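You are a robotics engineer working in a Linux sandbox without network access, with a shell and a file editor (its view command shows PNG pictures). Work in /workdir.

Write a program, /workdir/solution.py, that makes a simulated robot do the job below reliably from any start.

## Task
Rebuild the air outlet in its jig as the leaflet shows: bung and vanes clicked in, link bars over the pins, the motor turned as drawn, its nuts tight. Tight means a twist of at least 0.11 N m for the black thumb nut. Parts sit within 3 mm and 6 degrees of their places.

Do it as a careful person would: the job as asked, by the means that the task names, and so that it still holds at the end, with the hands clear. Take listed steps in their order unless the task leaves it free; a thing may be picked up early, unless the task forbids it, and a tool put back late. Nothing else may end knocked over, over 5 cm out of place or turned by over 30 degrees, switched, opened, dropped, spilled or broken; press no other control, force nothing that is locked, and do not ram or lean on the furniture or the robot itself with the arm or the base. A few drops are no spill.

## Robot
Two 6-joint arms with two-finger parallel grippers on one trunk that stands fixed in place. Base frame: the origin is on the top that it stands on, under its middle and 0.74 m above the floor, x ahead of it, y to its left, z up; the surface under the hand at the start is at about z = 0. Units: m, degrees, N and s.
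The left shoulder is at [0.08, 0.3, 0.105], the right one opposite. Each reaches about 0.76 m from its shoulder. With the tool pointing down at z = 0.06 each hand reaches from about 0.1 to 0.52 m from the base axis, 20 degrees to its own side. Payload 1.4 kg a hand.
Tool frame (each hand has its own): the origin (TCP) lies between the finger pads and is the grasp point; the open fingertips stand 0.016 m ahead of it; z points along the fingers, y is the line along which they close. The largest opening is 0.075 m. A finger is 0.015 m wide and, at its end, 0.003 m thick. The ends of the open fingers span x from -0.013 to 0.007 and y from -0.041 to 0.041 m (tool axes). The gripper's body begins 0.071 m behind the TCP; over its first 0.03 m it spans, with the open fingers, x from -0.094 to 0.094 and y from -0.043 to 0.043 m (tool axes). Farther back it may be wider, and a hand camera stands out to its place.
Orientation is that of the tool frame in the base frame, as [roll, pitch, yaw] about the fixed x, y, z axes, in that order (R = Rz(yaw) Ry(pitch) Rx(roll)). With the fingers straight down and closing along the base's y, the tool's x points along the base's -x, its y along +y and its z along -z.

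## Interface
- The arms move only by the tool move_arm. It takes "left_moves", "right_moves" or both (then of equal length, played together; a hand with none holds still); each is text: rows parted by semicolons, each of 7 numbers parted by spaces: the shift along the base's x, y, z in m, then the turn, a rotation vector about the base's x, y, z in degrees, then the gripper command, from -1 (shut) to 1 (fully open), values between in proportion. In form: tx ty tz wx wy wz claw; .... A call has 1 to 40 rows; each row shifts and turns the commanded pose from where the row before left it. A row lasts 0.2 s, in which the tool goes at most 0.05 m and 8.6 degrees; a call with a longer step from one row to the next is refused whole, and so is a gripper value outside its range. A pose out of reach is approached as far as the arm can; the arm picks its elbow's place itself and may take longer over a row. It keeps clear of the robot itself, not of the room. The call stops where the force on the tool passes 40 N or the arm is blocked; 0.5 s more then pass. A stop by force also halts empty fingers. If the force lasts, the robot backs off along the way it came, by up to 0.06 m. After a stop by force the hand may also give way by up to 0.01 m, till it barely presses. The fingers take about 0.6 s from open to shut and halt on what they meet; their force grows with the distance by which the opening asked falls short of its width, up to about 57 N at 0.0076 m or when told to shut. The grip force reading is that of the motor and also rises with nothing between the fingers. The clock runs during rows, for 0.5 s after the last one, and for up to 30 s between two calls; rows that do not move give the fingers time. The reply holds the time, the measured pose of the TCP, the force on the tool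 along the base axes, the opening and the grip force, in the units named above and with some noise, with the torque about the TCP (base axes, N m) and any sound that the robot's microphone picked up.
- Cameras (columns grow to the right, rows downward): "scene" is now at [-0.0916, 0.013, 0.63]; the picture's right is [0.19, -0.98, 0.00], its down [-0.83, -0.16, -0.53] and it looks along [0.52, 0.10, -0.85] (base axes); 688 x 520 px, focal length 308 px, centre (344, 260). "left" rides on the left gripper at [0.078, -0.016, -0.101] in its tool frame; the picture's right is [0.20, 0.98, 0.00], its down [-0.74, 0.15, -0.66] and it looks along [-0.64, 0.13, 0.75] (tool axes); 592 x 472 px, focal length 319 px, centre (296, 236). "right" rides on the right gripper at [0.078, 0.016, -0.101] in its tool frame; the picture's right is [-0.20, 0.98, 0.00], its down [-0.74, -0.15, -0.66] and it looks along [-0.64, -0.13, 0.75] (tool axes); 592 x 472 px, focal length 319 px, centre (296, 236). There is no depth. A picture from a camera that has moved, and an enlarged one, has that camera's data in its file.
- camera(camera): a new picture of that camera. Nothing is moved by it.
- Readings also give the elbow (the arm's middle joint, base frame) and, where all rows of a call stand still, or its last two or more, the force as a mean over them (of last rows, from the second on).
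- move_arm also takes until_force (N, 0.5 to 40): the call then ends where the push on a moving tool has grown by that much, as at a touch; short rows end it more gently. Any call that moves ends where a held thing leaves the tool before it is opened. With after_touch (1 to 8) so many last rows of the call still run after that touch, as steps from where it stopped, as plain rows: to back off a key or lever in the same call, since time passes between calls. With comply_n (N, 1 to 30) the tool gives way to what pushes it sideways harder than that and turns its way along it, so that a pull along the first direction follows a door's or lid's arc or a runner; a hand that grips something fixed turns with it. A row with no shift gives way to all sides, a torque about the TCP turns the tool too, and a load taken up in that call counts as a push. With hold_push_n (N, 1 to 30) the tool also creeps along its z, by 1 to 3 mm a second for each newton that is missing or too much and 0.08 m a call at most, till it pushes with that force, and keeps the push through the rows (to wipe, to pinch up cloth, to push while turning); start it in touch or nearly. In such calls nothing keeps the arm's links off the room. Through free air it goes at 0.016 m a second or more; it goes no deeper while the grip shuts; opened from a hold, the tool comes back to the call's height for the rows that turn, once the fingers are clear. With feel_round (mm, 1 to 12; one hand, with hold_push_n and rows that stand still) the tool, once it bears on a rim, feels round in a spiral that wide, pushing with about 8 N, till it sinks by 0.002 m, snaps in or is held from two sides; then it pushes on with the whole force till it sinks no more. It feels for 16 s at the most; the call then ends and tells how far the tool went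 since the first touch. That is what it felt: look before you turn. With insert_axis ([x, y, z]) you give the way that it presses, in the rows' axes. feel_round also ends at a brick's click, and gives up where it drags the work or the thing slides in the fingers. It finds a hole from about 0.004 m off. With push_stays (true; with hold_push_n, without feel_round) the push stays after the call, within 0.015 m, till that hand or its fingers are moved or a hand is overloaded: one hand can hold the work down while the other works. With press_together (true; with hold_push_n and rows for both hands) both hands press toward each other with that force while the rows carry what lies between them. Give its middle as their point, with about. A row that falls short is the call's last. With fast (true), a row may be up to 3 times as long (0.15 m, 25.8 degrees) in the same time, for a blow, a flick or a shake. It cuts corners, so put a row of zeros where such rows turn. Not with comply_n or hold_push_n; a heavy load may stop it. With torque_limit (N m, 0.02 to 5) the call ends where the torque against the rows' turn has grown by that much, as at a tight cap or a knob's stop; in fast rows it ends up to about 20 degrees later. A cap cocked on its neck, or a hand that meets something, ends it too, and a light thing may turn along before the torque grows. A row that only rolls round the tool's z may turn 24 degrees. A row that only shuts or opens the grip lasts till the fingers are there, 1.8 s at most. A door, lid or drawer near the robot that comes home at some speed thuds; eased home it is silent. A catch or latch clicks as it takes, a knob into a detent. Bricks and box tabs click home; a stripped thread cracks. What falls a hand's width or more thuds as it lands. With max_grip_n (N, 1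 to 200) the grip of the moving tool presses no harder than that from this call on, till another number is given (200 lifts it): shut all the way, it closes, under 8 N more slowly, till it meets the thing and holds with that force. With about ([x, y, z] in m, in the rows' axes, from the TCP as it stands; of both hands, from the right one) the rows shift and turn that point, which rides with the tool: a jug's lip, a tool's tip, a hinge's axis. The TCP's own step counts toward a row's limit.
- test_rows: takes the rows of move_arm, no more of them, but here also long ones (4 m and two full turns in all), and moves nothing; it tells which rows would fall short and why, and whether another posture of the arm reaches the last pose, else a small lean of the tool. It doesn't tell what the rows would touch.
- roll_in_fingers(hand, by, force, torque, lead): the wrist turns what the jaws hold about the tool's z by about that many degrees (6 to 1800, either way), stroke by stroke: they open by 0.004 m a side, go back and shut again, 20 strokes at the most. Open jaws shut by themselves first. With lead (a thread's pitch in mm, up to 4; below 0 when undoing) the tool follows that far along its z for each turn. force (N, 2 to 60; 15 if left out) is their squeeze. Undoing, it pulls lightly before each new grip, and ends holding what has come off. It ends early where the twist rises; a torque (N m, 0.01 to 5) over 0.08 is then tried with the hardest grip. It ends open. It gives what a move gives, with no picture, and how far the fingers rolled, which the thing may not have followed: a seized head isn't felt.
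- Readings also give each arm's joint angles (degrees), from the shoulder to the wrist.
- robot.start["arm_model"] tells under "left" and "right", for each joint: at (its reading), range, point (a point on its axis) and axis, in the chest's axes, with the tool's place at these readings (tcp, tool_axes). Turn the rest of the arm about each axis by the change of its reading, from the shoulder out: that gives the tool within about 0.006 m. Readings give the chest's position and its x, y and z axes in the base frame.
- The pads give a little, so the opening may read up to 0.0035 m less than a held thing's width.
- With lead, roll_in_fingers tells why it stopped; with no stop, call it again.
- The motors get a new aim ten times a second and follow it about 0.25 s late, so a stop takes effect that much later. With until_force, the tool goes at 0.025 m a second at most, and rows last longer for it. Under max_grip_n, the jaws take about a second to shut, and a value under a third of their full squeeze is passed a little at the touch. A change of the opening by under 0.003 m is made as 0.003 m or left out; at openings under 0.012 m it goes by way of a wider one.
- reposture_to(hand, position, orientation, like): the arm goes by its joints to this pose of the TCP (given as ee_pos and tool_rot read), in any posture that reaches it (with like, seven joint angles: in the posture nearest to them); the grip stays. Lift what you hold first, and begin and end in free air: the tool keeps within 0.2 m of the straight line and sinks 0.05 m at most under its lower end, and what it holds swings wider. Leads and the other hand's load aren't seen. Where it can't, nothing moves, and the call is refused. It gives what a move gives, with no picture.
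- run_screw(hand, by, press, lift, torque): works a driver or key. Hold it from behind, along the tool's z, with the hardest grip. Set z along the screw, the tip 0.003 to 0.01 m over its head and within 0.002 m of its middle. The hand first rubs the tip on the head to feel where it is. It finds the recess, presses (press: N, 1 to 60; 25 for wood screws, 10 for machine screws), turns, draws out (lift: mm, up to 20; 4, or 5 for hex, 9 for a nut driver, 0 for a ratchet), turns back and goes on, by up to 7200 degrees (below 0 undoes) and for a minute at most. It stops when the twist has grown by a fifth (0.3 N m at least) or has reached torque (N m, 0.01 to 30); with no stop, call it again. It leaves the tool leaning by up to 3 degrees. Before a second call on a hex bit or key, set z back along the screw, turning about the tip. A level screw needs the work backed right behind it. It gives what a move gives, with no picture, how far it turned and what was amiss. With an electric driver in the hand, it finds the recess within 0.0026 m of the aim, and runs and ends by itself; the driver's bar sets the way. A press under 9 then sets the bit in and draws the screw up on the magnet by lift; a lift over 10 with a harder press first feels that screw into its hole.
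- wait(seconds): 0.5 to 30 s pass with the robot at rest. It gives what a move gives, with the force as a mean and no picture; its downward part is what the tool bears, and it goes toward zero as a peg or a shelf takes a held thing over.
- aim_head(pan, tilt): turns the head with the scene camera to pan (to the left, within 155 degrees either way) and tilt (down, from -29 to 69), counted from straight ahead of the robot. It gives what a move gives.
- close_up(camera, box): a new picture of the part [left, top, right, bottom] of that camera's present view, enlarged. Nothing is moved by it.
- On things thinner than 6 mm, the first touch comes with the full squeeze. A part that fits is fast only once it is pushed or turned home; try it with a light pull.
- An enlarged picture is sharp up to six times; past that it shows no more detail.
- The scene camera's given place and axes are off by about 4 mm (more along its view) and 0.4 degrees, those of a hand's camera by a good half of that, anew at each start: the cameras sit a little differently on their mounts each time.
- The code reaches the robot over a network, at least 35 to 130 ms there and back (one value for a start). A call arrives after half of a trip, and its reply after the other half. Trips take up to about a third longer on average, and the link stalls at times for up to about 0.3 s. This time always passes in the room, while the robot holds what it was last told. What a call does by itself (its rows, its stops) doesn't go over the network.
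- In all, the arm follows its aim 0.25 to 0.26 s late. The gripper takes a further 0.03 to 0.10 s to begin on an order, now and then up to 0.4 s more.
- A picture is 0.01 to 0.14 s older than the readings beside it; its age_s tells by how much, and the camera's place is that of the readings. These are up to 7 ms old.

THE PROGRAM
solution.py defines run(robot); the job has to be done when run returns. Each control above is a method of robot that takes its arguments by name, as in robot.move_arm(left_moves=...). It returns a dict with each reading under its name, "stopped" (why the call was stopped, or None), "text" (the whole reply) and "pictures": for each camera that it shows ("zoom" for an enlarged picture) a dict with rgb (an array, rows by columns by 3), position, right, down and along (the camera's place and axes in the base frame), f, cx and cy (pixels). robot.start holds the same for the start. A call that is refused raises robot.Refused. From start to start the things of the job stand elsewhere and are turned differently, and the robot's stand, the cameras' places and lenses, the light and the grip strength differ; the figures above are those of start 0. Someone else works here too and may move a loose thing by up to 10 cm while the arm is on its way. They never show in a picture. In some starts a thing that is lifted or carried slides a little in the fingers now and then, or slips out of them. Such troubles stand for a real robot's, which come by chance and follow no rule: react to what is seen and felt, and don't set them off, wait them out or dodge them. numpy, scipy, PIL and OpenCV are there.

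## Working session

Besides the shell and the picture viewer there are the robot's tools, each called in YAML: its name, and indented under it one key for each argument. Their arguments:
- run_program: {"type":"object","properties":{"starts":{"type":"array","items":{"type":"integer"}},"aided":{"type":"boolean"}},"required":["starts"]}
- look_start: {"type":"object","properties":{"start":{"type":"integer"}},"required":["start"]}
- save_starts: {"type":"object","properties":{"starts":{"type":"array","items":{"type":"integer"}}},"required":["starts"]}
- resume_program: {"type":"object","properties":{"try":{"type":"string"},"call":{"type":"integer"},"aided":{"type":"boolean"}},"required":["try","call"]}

Start 0 reads:
time_s: 0.0
left_ee_pos: [0.3967, 0.2932, 0.1182]
left_tool_rot: [-179.1, -0.4, -179.5]
left_ft_force: [0.1, 0.2, -0.7]
left_wrist_torque: [0.0, 0.01, 0.0]
left_finger_gap: 0.0749
left_finger_force: 0.0
left_joint angles: [0.6, 24.7, 0.0, 76.0, 79.6, 89.1, 1.1]
left_elbow: [0.19, 0.2991, 0.345]
right_ee_pos: [0.4006, -0.2919, 0.1225]
right_tool_rot: [178.9, -0.1, 179.6]
right_ft_force: [-0.2, 0.0, -0.7]
right_wrist_torque: [0.0, -0.02, 0.0]
right_finger_gap: 0.0749
right_finger_force: 0.1
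right_joint angles: [0.7, 25.5, 0.0, 73.9, 80.7, 88.9, 1.1]
right_elbow: [0.194, -0.298, 0.3429]
chest position: [0.0, 0.0001, 0.1052]
chest axes: [[1.0, 0.0, 0.0], [0.0, 1.0, 0.0], [0.0, 0.0, 1.0]]
head pan, tilt: [10.7, 57.9]
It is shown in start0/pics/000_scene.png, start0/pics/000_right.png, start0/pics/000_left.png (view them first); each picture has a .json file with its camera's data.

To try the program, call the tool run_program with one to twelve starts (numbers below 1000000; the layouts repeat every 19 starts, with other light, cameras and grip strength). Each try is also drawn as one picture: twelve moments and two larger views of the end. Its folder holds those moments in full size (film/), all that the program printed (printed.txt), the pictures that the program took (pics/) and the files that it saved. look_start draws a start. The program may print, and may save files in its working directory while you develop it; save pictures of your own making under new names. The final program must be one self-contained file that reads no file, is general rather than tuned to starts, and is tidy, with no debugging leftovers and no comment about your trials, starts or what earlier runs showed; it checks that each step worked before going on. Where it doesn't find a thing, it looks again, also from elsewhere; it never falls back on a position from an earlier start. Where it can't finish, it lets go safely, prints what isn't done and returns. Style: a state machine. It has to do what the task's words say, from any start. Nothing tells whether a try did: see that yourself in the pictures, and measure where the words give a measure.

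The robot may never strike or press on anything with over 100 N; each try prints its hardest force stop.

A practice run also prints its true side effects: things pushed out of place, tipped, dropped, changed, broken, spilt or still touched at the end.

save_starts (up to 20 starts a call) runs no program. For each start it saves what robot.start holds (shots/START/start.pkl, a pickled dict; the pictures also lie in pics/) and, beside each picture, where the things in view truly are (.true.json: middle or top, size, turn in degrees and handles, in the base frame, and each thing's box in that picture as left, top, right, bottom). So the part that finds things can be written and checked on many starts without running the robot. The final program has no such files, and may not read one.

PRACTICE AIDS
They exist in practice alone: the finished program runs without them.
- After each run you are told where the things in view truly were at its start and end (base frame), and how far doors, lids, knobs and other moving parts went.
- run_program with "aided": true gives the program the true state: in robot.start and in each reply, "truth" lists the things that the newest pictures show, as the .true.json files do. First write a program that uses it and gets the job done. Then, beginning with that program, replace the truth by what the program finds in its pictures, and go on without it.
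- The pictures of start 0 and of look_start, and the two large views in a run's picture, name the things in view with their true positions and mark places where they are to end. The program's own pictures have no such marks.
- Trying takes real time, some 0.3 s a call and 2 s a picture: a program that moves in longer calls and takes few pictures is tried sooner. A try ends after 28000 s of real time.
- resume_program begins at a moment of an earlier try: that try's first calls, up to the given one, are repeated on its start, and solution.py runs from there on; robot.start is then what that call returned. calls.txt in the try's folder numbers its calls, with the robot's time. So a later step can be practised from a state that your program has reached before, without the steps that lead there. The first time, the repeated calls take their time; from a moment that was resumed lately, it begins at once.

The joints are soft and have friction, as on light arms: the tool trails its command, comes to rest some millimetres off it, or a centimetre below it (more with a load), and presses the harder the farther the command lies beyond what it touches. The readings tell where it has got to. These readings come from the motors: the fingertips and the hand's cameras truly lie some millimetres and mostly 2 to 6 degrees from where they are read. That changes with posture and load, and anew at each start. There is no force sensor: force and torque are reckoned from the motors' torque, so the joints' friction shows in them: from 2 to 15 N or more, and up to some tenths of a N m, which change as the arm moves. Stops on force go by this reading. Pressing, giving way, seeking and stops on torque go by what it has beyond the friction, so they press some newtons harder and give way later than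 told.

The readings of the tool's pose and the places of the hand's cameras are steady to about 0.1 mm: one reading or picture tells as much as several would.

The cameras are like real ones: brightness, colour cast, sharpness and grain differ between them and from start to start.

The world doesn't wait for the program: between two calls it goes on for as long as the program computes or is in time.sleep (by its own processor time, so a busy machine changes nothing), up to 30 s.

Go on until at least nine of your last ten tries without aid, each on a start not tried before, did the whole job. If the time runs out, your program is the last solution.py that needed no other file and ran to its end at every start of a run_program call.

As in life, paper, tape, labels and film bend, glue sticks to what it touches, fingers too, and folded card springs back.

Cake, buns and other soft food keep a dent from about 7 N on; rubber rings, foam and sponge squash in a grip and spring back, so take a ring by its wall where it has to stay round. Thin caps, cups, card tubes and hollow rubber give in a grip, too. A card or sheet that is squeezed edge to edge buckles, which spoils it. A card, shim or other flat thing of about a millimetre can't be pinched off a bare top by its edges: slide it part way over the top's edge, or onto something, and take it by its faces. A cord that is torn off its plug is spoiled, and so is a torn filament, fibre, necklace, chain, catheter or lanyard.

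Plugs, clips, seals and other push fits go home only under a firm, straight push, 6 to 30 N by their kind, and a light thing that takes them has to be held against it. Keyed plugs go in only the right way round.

```bash
cd /workdir; ls -laR . | head -50; nproc; free -g; python3 -V; pip list 2>/dev/null
```

```text
.:
total 16
drwxr-xr-x  4 agent agent 4096 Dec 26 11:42 .
drwxr-xr-x 22 root  root  4096 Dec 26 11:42 ..
drwxr-xr-x  2 agent agent 4096 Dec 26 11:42 pics
drwxr-xr-x  3 agent agent 4096 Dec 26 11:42 start0

./pics:
total 8
drwxr-xr-x 2 agent agent 4096 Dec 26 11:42 .
drwxr-xr-x 4 agent agent 4096 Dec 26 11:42 ..

./start0:
total 12
drwxr-xr-x 3 agent agent 4096 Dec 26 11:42 .
drwxr-xr-x 4 agent agent 4096 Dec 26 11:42 ..
drwxr-xr-x 2 agent agent 4096 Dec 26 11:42 pics

./start0/pics:
total 1248
drwxr-xr-x 2 agent agent   4096 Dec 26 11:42 .
drwxr-xr-x 3 agent agent   4096 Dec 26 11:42 ..
-rw-r--r-- 1 agent agent    194 Jan  1  1970 000_left.json
-rw-r--r-- 1 agent agent 345348 Jan  1  1970 000_left.png
-rw-r--r-- 1 agent agent    198 Jan  1  1970 000_right.json
-rw-r--r-- 1 agent agent 414632 Jan  1  1970 000_right.png
-rw-r--r-- 1 agent agent    195 Jan  1  1970 000_scene.json
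-rw-r--r-- 1 agent agent 490574 Jan  1  1970 000_scene.png
2
               total        used        free      shared  buff/cache   available
Mem:               3           0           3           0           0           3
Swap:              0           0           0
Python 3.13.15
```

View /workdir/start0/pics/000_scene.png

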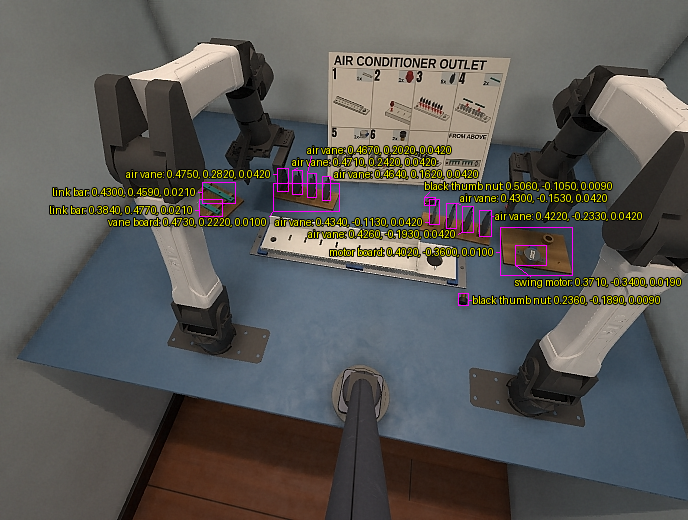

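View /workdir/start0/pics/000_right.png

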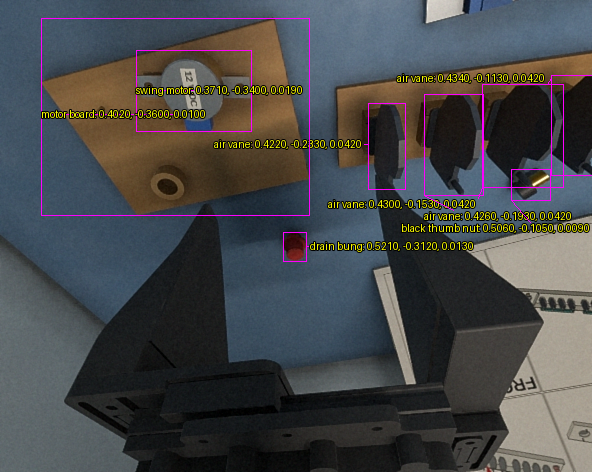

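View /workdir/start0/pics/000_left.png

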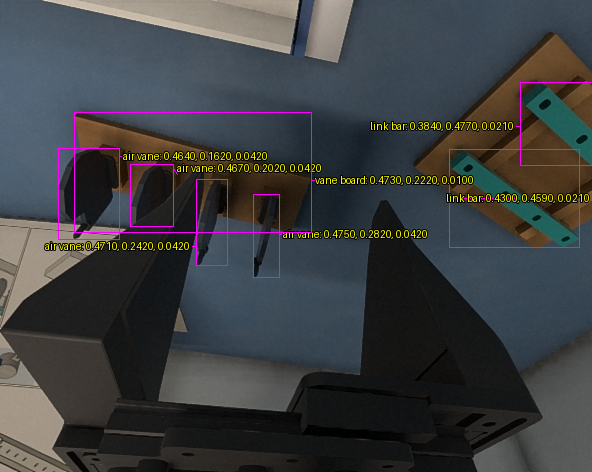

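save_starts:
  starts: [0,1,2,3,4,5,6,7,8,9,10,11,12,13,14,15,16,17,18]

```text
shots/0: start.pkl, pics/000_scene.true.json, pics/000_right.true.json, pics/000_left.true.json
shots/1: start.pkl, pics/000_scene.true.json, pics/000_right.true.json, pics/000_left.true.json
shots/2: start.pkl, pics/000_scene.true.json, pics/000_right.true.json, pics/000_left.true.json
shots/3: start.pkl, pics/000_scene.true.json, pics/000_right.true.json, pics/000_left.true.json
shots/4: start.pkl, pics/000_scene.true.json, pics/000_right.true.json, pics/000_left.true.json
shots/5: start.pkl, pics/000_scene.true.json, pics/000_right.true.json, pics/000_left.true.json
shots/6: start.pkl, pics/000_scene.true.json, pics/000_right.true.json, pics/000_left.true.json
shots/7: start.pkl, pics/000_scene.true.json, pics/000_right.true.json, pics/000_left.true.json
shots/8: start.pkl, pics/000_scene.true.json, pics/000_right.true.json, pics/000_left.true.json
shots/9: start.pkl, pics/000_scene.true.json, pics/000_right.true.json, pics/000_left.true.json
shots/10: start.pkl, pics/000_scene.true.json, pics/000_right.true.json, pics/000_left.true.json
shots/11: start.pkl, pics/000_scene.true.json, pics/000_right.true.json, pics/000_left.true.json
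shots/12: start.pkl, pics/000_scene.true.json, pics/000_right.true.json, pics/000_left.true.json
shots/13: start.pkl, pics/000_scene.true.json, pics/000_right.true.json, pics/000_left.true.json
shots/14: start.pkl, pics/000_scene.true.json, pics/000_right.true.json, pics/000_left.true.json
shots/15: start.pkl, pics/000_scene.true.json, pics/000_right.true.json, pics/000_left.true.json
shots/16: start.pkl, pics/000_scene.true.json, pics/000_right.true.json, pics/000_left.true.json
shots/17: start.pkl, pics/000_scene.true.json, pics/000_right.true.json, pics/000_left.true.json
shots/18: start.pkl, pics/000_scene.true.json, pics/000_right.true.json, pics/000_left.true.json
```

```bash
cd /workdir; cat start0/pics/*.json; python3 -c "
import numpy, scipy, PIL, cv2; print(numpy.__version__, scipy.__version__, PIL.__version__, cv2.__version__)"; python3 -c "import matplotlib" ; python3 -c "import sklearn"; python3 -c "import torch"; which gcc g++
```

```text
{"position": [0.32, 0.2772, 0.2205], "right": [-0.2116, 0.9773, -0.0141], "down": [0.7408, 0.1698, 0.6498], "along": [0.6374, 0.1271, -0.76], "f": 319.2, "cx": 296.0, "cy": 236.0, "age_s": 0.02}{"position": [0.322, -0.2777, 0.2227], "right": [0.2104, 0.9774, 0.0178], "down": [0.7381, -0.1708, 0.6527], "along": [0.641, -0.1242, -0.7574], "f": 319.2, "cx": 296.0, "cy": 236.0, "age_s": 0.036}{"position": [-0.0916, 0.013, 0.63], "right": [0.1861, -0.9825, 0.0], "down": [-0.8322, -0.1576, -0.5315], "along": [0.5223, 0.0989, -0.847], "f": 308.5, "cx": 344.0, "cy": 260.0, "age_s": 0.021}2.3.5 1.16.1 12.3.0 4.12.0Traceback (most recent call last):
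  File "<string>", line 1, in <module>
    import matplotlib
ModuleNotFoundError: No module named 'matplotlib'
Traceback (most recent call last):
  File "<string>", line 1, in <module>
    import sklearn
ModuleNotFoundError: No module named 'sklearn'
Traceback (most recent call last):
  File "<string>", line 1, in <module>
    import torch
ModuleNotFoundError: No module named 'torch'
which: no gcc in (/usr/local/sbin:/usr/local/bin:/usr/sbin:/usr/bin:/sbin:/bin)
which: no g++ in (/usr/local/sbin:/usr/local/bin:/usr/sbin:/usr/bin:/sbin:/bin)
```

```bash
cd /workdir; ls shots/0 shots/0/pics; cat shots/0/pics/000_scene.true.json; echo; cat shots/0/pics/000_right.true.json; echo; python3 -c "
import pickle
s=pickle.load(open('shots/0/start.pkl','rb'))
for k,v in s.items():
    if k=='pictures':
        for c,p in v.items(): print(c,{a:(b.shape if a=='rgb' else b) for a,b in p.items()})
    else: print(k,repr(v))
"
```

```text
shots/0:
pics
start.pkl

shots/0/pics:
000_left.json
000_left.png
000_left.true.json
000_right.json
000_right.png
000_right.true.json
000_scene.json
000_scene.png
000_scene.true.json
{"time_s": 0.0, "things": [{"name": "link bar", "centre": [0.384, 0.477, 0.021], "size": [0.13, 0.012, 0.008], "yaw": -112.0, "tilt": 0, "foot_top_z": [0.017, 0.025], "box": [199, 199, 222, 216]}, {"name": "link bar", "centre": [0.43, 0.459, 0.021], "size": [0.13, 0.012, 0.008], "yaw": -112.0, "tilt": 0, "foot_top_z": [0.017, 0.025], "box": [202, 182, 235, 203]}, {"name": "swing motor", "centre": [0.371, -0.34, 0.019], "size": [0.041, 0.066, 0.022], "yaw": -14.0, "tilt": 0, "foot_top_z": [0.008, 0.03], "box": [515, 245, 546, 265]}, {"name": "air vane", "centre": [0.475, 0.282, 0.042], "size": [0.012, 0.056, 0.066], "yaw": -95.0, "tilt": 0, "foot_top_z": [0.009, 0.076], "box":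 [277, 168, 288, 191]}, {"name": "air vane", "centre": [0.471, 0.242, 0.042], "size": [0.012, 0.056, 0.066], "yaw": -95.0, "tilt": 0, "foot_top_z": [0.009, 0.076], "box": [292, 170, 302, 194]}, {"name": "air vane", "centre": [0.467, 0.202, 0.042], "size": [0.012, 0.056, 0.066], "yaw": -95.0, "tilt": 0, "foot_top_z": [0.009, 0.076], "box": [307, 173, 316, 197]}, {"name": "air vane", "centre": [0.464, 0.162, 0.042], "size": [0.012, 0.056, 0.066], "yaw": -95.0, "tilt": 0, "foot_top_z": [0.009, 0.076], "box": [322, 176, 330, 200]}, {"name": "air vane", "centre": [0.434, -0.113, 0.042], "size": [0.012, 0.056, 0.066], "yaw": -96.0, "tilt": 0, "foot_top_z": [0.009, 0.076], "box": [429, 199, 439, 224]}, {"name": "air vane", "centre": [0.43, -0.153, 0.042], "size": [0.012, 0.056, 0.066], "yaw": -96.0, "tilt": 0, "foot_top_z": [0.009, 0.076], "box": [446, 203, 456, 228]}, {"name": "air vane", "centre": [0.426, -0.193, 0.042], "size": [0.012, 0.056, 0.066], "yaw": -96.0, "tilt": 0, "foot_top_z": [0.009, 0.076], "box": [462, 206, 473, 232]}, {"name": "air vane", "centre": [0.422, -0.233, 0.042], "size": [0.012, 0.056, 0.066], "yaw": -96.0, "tilt": 0, "foot_top_z": [0.009, 0.076], "box": [479, 210, 491, 236]}, {"name": "black thumb nut", "centre": [0.236, -0.189, 0.009], "size": [0.018, 0.018, 0.023], "yaw": -10.0, "tilt": 90, "foot_top_z": [0.0, 0.018], "box": [458, 293, 468, 305]}, {"name": "black thumb nut", "centre": [0.506, -0.105, 0.009], "size": [0.018, 0.018, 0.023], "yaw": 124.0, "tilt": 90, "foot_top_z": [0.0, 0.018], "box": [424, 197, 435, 205]}, {"name": "drain bung", "centre": [0.521, -0.312, 0.013], "size": [0.022, 0.022, 0.026], "yaw": 178.0, "tilt": 0, "foot_top_z": [0.0, 0.026]}, {"name": "motor board", "centre": [0.402, -0.36, 0.01], "size": [0.15, 0.11, 0.02], "yaw":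 -90.0, "tilt": 0, "foot_top_z": [0.0, 0.02], "box": [500, 227, 572, 275]}, {"name": "vane board", "centre": [0.473, 0.222, 0.01], "size": [0.17, 0.06, 0.02], "yaw": -95.0, "tilt": 0, "foot_top_z": [0.0, 0.02], "box": [273, 183, 339, 211]}]}
{"time_s": 0.0, "things": [{"name": "link bar", "centre": [0.384, 0.477, 0.021], "size": [0.13, 0.012, 0.008], "yaw": -112.0, "tilt": 0, "foot_top_z": [0.017, 0.025]}, {"name": "link bar", "centre": [0.43, 0.459, 0.021], "size": [0.13, 0.012, 0.008], "yaw": -112.0, "tilt": 0, "foot_top_z": [0.017, 0.025]}, {"name": "swing motor", "centre": [0.371, -0.34, 0.019], "size": [0.041, 0.066, 0.022], "yaw": -14.0, "tilt": 0, "foot_top_z": [0.008, 0.03], "box": [136, 50, 251, 131]}, {"name": "air vane", "centre": [0.475, 0.282, 0.042], "size": [0.012, 0.056, 0.066], "yaw": -95.0, "tilt": 0, "foot_top_z": [0.009, 0.076]}, {"name": "air vane", "centre": [0.471, 0.242, 0.042], "size": [0.012, 0.056, 0.066], "yaw": -95.0, "tilt": 0, "foot_top_z": [0.009, 0.076]}, {"name": "air vane", "centre": [0.467, 0.202, 0.042], "size": [0.012, 0.056, 0.066], "yaw": -95.0, "tilt": 0, "foot_top_z": [0.009, 0.076]}, {"name": "air vane", "centre": [0.464, 0.162, 0.042], "size": [0.012, 0.056, 0.066], "yaw": -95.0, "tilt": 0, "foot_top_z": [0.009, 0.076]}, {"name": "air vane", "centre": [0.434, -0.113, 0.042], "size": [0.012, 0.056, 0.066], "yaw": -96.0, "tilt": 0, "foot_top_z": [0.009, 0.076], "box": [551, 75, 592, 175]}, {"name": "air vane", "centre": [0.43, -0.153, 0.042], "size": [0.012, 0.056, 0.066], "yaw": -96.0, "tilt": 0, "foot_top_z": [0.009, 0.076], "box": [482, 84, 563, 187]}, {"name": "air vane", "centre": [0.426, -0.193, 0.042], "size": [0.012, 0.056, 0.066], "yaw": -96.0, "tilt": 0, "foot_top_z": [0.009, 0.076], "box": [424, 94, 483, 195]}, {"name":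 "air vane", "centre": [0.422, -0.233, 0.042], "size": [0.012, 0.056, 0.066], "yaw": -96.0, "tilt": 0, "foot_top_z": [0.009, 0.076], "box": [368, 103, 405, 189]}, {"name": "black thumb nut", "centre": [0.236, -0.189, 0.009], "size": [0.018, 0.018, 0.023], "yaw": -10.0, "tilt": 90, "foot_top_z": [0.0, 0.018]}, {"name": "black thumb nut", "centre": [0.506, -0.105, 0.009], "size": [0.018, 0.018, 0.023], "yaw": 124.0, "tilt": 90, "foot_top_z": [0.0, 0.018], "box": [511, 169, 550, 200]}, {"name": "drain bung", "centre": [0.521, -0.312, 0.013], "size": [0.022, 0.022, 0.026], "yaw": 178.0, "tilt": 0, "foot_top_z": [0.0, 0.026], "box": [283, 232, 306, 261]}, {"name": "motor board", "centre": [0.402, -0.36, 0.01], "size": [0.15, 0.11, 0.02], "yaw": -90.0, "tilt": 0, "foot_top_z": [0.0, 0.02], "box": [41, 18, 309, 215]}, {"name": "vane board", "centre": [0.473, 0.222, 0.01], "size": [0.17, 0.06, 0.02], "yaw": -95.0, "tilt": 0, "foot_top_z": [0.0, 0.02]}]}
stopped None
text 'time_s: 0.0\nleft_ee_pos: [0.3967, 0.2932, 0.1182]\nleft_tool_rot: [-179.1, -0.4, -179.5]\nleft_ft_force: [0.1, 0.2, -0.7]\nleft_wrist_torque: [0.0, 0.01, 0.0]\nleft_finger_gap: 0.0749\nleft_finger_force: 0.0\nleft_joint angles: [0.6, 24.7, 0.0, 76.0, 79.6, 89.1, 1.1]\nleft_elbow: [0.19, 0.2991, 0.345]\nright_ee_pos: [0.4006, -0.2919, 0.1225]\nright_tool_rot: [178.9, -0.1, 179.6]\nright_ft_force: [-0.2, 0.0, -0.7]\nright_wrist_torque: [0.0, -0.02, 0.0]\nright_finger_gap: 0.0749\nright_finger_force: 0.1\nright_joint angles: [0.7, 25.5, 0.0, 73.9, 80.7, 88.9, 1.1]\nright_elbow: [0.194, -0.298, 0.3429]\nchest position: [0.0, 0.0001, 0.1052]\nchest axes: [[1.0, 0.0, 0.0], [0.0, 1.0, 0.0], [0.0, 0.0, 1.0]]\nhead pan, tilt: [10.7, 57.9]'
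time_s 0.0
left_ee_pos [0.3967, 0.2932, 0.1182]
left_tool_rot [-179.1, -0.4, -179.5]
left_ft_force [0.1, 0.2, -0.7]
left_wrist_torque [0.0, 0.01, 0.0]
left_finger_gap 0.0749
left_finger_force 0.0
left_joint angles [0.6, 24.7, 0.0, 76.0, 79.6, 89.1, 1.1]
left_elbow [0.19, 0.2991, 0.345]
right_ee_pos [0.4006, -0.2919, 0.1225]
right_tool_rot [178.9, -0.1, 179.6]
right_ft_force [-0.2, 0.0, -0.7]
right_wrist_torque [0.0, -0.02, 0.0]
right_finger_gap 0.0749
right_finger_force 0.1
right_joint angles [0.7, 25.5, 0.0, 73.9, 80.7, 88.9, 1.1]
right_elbow [0.194, -0.298, 0.3429]
chest position [0.0, 0.0001, 0.1052]
chest axes [[1.0, 0.0, 0.0], [0.0, 1.0, 0.0], [0.0, 0.0, 1.0]]
head pan, tilt [10.7, 57.9]
scene {'position': array([-0.0916,  0.013 ,  0.63  ]), 'right': array([ 0.1861, -0.9825,  0.    ]), 'down': array([-0.8322, -0.1576, -0.5315]), 'along': array([ 0.5223,  0.0989, -0.847 ]), 'f': 308.5, 'cx': 344.0, 'cy': 260.0, 'age_s': 0.021, 'rgb': (520, 688, 3)}
right {'position': array([ 0.322 , -0.2777,  0.2227]), 'right': array([0.2104, 0.9774, 0.0178]), 'down': array([ 0.7381, -0.1708,  0.6527]), 'along': array([ 0.641 , -0.1242, -0.7574]), 'f': 319.2, 'cx': 296.0, 'cy': 236.0, 'age_s': 0.036, 'rgb': (472, 592, 3)}
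left {'position': array([0.32  , 0.2772, 0.2205]), 'right': array([-0.2116,  0.9773, -0.0141]), 'down': array([0.7408, 0.1698, 0.6498]), 'along': array([ 0.6374,  0.1271, -0.76  ]), 'f': 319.2, 'cx': 296.0, 'cy': 236.0, 'age_s': 0.02, 'rgb': (472, 592, 3)}
arm_model {'left': {'at': [0.56, 24.71, 0.0, 76.04, 79.62, 89.07, 1.06], 'range': [[-148.0, 173.0], [-88.0, 118.0], [0.0, 0.0], [2.0, 175.0], [-88.0, 88.0], [2.0, 178.0], [-118.0, 118.0]], 'point': [[0.06, 0.3, -0.0409], [0.08, 0.2998, 0.0], [0.08, 0.2998, 0.0], [0.1903, 0.2987, 0.2399], [0.4422, 0.2962, 0.2531], [0.4812, 0.2959, 0.1789], [0.4415, 0.2957, 0.1438]], 'axis': [[0.0, 0.0, -1.0], [0.0098, 1.0, 0.0], [0.0, 0.0, 0.0], [0.0098, 1.0, 0.0], [0.0098, 1.0, 0.0], [0.9999, -0.0098, -0.0065], [0.0067, 0.0162, 0.9998]], 'slides': [False, False, False, False, False, False, False], 'tcp': [0.3966, 0.2932, 0.0131], 'tool_axes': [[-0.9999, -0.0087, 0.0068], [-0.0088, 0.9998, -0.0162], [-0.0067, -0.0162, -0.9998]]}, 'right': {'at': [0.69, 25.48, 0.0, 73.91, 80.71, 88.93, 1.14], 'range': [[-148.0, 173.0], [-88.0, 118.0], [0.0, 0.0], [2.0, 175.0], [-88.0, 88.0], [2.0, 178.0], [-118.0, 118.0]], 'point': [[0.06, -0.3, -0.0409], [0.08, -0.2997, 0.0], [0.08, -0.2997, 0.0], [0.1936, -0.2984, 0.2384], [0.4451, -0.2954, 0.2576], [0.4844, -0.2949, 0.1835], [0.4449, -0.2947, 0.1483]], 'axis': [[0.0, 0.0, 1.0], [-0.012, 0.9999, 0.0], [0.0, 0.0, 0.0], [-0.012, 0.9999, 0.0], [-0.012, 0.9999, 0.0], [-0.9999, -0.012, 0.0017], [-0.002, 0.0186, -0.9998]], 'slides': [False, False, False, False, False, False, False], 'tcp': [0.4006, -0.2919, 0.0174], 'tool_axes': [[-1.0, 0.0078, 0.0021], [0.0079, 0.9998, 0.0186], [-0.002, 0.0186, -0.9998]]}}
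```

```bash
cd /workdir; mkdir -p tmp; python3 -c "
import pickle,cv2,numpy as np
ims=[]
for i in range(19):
    s=pickle.load(open(f'shots/{i}/start.pkl','rb'))
    im=s['pictures']['scene']['rgb'][:,:,::-1].copy()
    cv2.putText(im,str(i),(10,30),0,1,(0,255,255),2)
    ims.append(im)
    print(i,s['head pan, tilt'],s['pictures']['scene']['position'],s['pictures']['scene']['f'],s['pictures']['left']['f'],s['pictures']['right']['f'],s['left_ee_pos'],s['right_ee_pos'],s['chest position'])
ims.append(ims[0]*0)
for k in range(5):
    g=ims[k*4:k*4+4]
    cv2.imwrite(f'tmp/m{k}.png',np.vstack([np.hstack(g[:2]),np.hstack(g[2:])]))
"
```

```text
0 [10.7, 57.9] [-0.0916  0.013   0.63  ] 308.5 319.2 319.2 [0.3967, 0.2932, 0.1182] [0.4006, -0.2919, 0.1225] [0.0, 0.0001, 0.1052]Traceback (most recent call last):
  File "<string>", line 9, in <module>
    print(i,s['head pan, tilt'],s['pictures']['scene']['position'],s['pictures']['scene']['f'],s['pictures']['left']['f'],s['pictures']['right']['f'],s['left_ee_pos'],s['right_ee_pos'],s['chest position'])
            ~^^^^^^^^^^^^^^^^^^
KeyError: 'head pan, tilt'
```

View /workdir/tmp/m0.png

```text
The path /workdir/tmp/m0.png does not exist. Please provide a valid path.
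```

View /workdir/tmp/m1.png

```text
The path /workdir/tmp/m1.png does not exist. Please provide a valid path.
```

```bash
cd /workdir; mkdir -p tmp; python3 -c "
import pickle,cv2,numpy as np
ims=[]
for i in range(19):
    s=pickle.load(open(f'shots/{i}/start.pkl','rb'))
    im=s['pictures']['scene']['rgb'][:,:,::-1].copy()
    cv2.putText(im,str(i),(10,30),0,1,(0,255,255),2)
    ims.append(im)
    print(i,s.get('head pan, tilt'),s['pictures']['scene']['position'],s['pictures']['scene']['along'],s['pictures']['scene']['f'],s['pictures']['left']['f'],s['pictures']['right']['f'],s['left_ee_pos'],s['right_ee_pos'],s['chest position'], im.shape)
    if i==1: print(s['text'])
ims.append(ims[0]*0)
for k in range(5):
    g=ims[k*4:k*4+4]
    cv2.imwrite(f'tmp/m{k}.png',np.vstack([np.hstack(g[:2]),np.hstack(g[2:])]))
"
```

```text
0 [10.7, 57.9] [-0.0916  0.013   0.63  ] [ 0.5223  0.0989 -0.847 ] 308.5 319.2 319.2 [0.3967, 0.2932, 0.1182] [0.4006, -0.2919, 0.1225] [0.0, 0.0001, 0.1052] (520, 688, 3)
1 None [ 0.0413 -0.0717  1.1415] [ 0.2324  0.12   -0.9652] 621.4 319.2 319.2 [0.3995, 0.2921, 0.1155] [0.248, -0.4836, 0.1219] [0.0, 0.0, 0.105] (520, 688, 3)
time_s: 0.0
left_ee_pos: [0.3995, 0.2921, 0.1155]
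left_tool_rot: [-178.7, 0.2, -179.5]
left_ft_force: [0.2, 0.3, -0.2]
left_wrist_torque: [0.03, 0.02, -0.03]
left_finger_gap: 0.0749
left_finger_force: 0.1
left_joint angles: [0.5, 24.8, 0.0, 76.4, 78.6, 88.7, 1.1]
left_elbow: [0.191, 0.2989, 0.345]
right_ee_pos: [0.248, -0.4836, 0.1219]
right_tool_rot: [179.1, -1.0, 179.1]
right_ft_force: [0.7, -0.5, 0.2]
right_wrist_torque: [0.02, -0.02, -0.01]
right_finger_gap: 0.0749
right_finger_force: 0.2
right_joint angles: [-38.5, 6.5, 0.0, 98.6, 76.2, 90.0, -37.6]
right_elbow: [0.0992, -0.331, 0.3669]
chest position: [0.0, 0.0, 0.105]
chest axes: [[1.0, 0.0, 0.0], [0.0, 1.0, 0.0], [0.0, 0.0, 1.0]]
2 [2.4, 59.3] [-0.092   0.0028  0.6283] [ 0.5099  0.0214 -0.86  ] 288.4 319.2 319.2 [0.3981, 0.2926, 0.1127] [0.3995, -0.2923, 0.1224] [0.0, 0.0001, 0.105] (520, 688, 3)
3 None [-0.1178  0.2283  1.441 ] [ 0.268  -0.098  -0.9584] 714.3 319.2 319.2 [0.3961, 0.2919, 0.124] [0.3994, -0.2941, 0.123] [-0.0001, 0.0, 0.1051] (520, 688, 3)
4 [-20.5, 50.4] [-0.0875 -0.0271  0.6397] [ 0.5977 -0.223  -0.77  ] 337.7 319.2 319.2 [0.3984, 0.2926, 0.1158] [0.4006, -0.2934, 0.1226] [-0.0, -0.0002, 0.105] (520, 688, 3)
5 [9.9, 66.8] [-0.1019  0.0101  0.62  ] [ 0.3882  0.068  -0.9191] 297.0 319.2 319.2 [0.3983, 0.2921, 0.1154] [0.3992, -0.2928, 0.123] [-0.0002, -0.0001, 0.1049] (520, 688, 3)
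6 None [ 0.061  -0.289   1.0663] [ 0.1977  0.2448 -0.9492] 541.4 319.2 319.2 [0.4003, 0.2918, 0.1149] [0.3998, -0.292, 0.1226] [0.0002, 0.0001, 0.1049] (520, 688, 3)
7 None [ 0.0118 -0.1163  1.0863] [ 0.2056  0.1312 -0.9698] 570.1 319.2 319.2 [0.3989, 0.2924, 0.1157] [0.3994, -0.2925, 0.1228] [-0.0001, 0.0001, 0.105] (520, 688, 3)
8 None [0.0201 0.2376 1.0592] [ 0.2116 -0.1394 -0.9674] 467.0 319.2 319.2 [0.4002, 0.2925, 0.1115] [0.3996, -0.2927, 0.1227] [-0.0001, -0.0001, 0.1049] (520, 688, 3)
9 None [-0.4382 -0.4995  0.5417] [ 0.7616  0.4938 -0.4196] 549.7 319.2 319.2 [0.3993, 0.2921, 0.1159] [0.3991, -0.2925, 0.1229] [0.0001, -0.0, 0.105] (520, 688, 3)
10 None [-0.0857 -0.0683  1.4517] [ 0.2182  0.1577 -0.9631] 714.3 319.2 319.2 [0.3989, 0.2918, 0.1174] [0.3992, -0.2929, 0.1232] [0.0001, 0.0002, 0.1049] (520, 688, 3)
11 None [-0.0415 -0.1781  1.1473] [ 0.2532  0.1321 -0.9584] 563.8 319.2 319.2 [0.3985, 0.2918, 0.116] [0.3995, -0.2928, 0.1227] [0.0, -0.0001, 0.105] (520, 688, 3)
12 None [-0.3563  0.4232  0.67  ] [ 0.7417 -0.4253 -0.5187] 714.3 319.2 319.2 [0.3999, 0.2912, 0.1146] [0.4, -0.292, 0.1222] [0.0002, -0.0002, 0.1049] (520, 688, 3)
13 None [-0.2575  0.399   0.823 ] [ 0.5911 -0.4038 -0.6982] 714.3 319.2 319.2 [0.3988, 0.2927, 0.1088] [0.4166, -0.2909, 0.1314] [-0.0001, 0.0001, 0.1051] (520, 688, 3)
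14 [-6.0, 50.2] [-0.0828 -0.0082  0.64  ] [ 0.6371 -0.0674 -0.7679] 285.0 319.2 319.2 [0.4003, 0.2916, 0.1146] [0.4002, -0.2928, 0.1224] [-0.0001, -0.0001, 0.105] (520, 688, 3)
15 None [-0.0804  0.0388  1.4745] [ 0.2335 -0.023  -0.9721] 714.3 319.2 319.2 [0.3997, 0.2926, 0.1157] [0.3988, -0.2929, 0.1231] [-0.0001, -0.0, 0.105] (520, 688, 3)
16 None [ 0.0076 -0.1521  1.1096] [ 0.2763  0.1728 -0.9454] 589.2 319.2 319.2 [0.4009, 0.2913, 0.1164] [0.3997, -0.2933, 0.1235] [0.0001, 0.0, 0.1049] (520, 688, 3)
17 None [-0.0106  0.1521  1.1041] [ 0.2286 -0.0375 -0.9728] 583.0 319.2 319.2 [0.399, 0.2919, 0.1154] [0.4004, -0.2915, 0.1223] [0.0, -0.0001, 0.1051] (520, 688, 3)
18 None [ 0.0539 -0.0749  1.1154] [ 0.1746  0.1163 -0.9778] 610.1 319.2 319.2 [0.3977, 0.2931, 0.1149] [0.399, -0.2937, 0.1221] [0.0002, 0.0, 0.105] (520, 688, 3)
```

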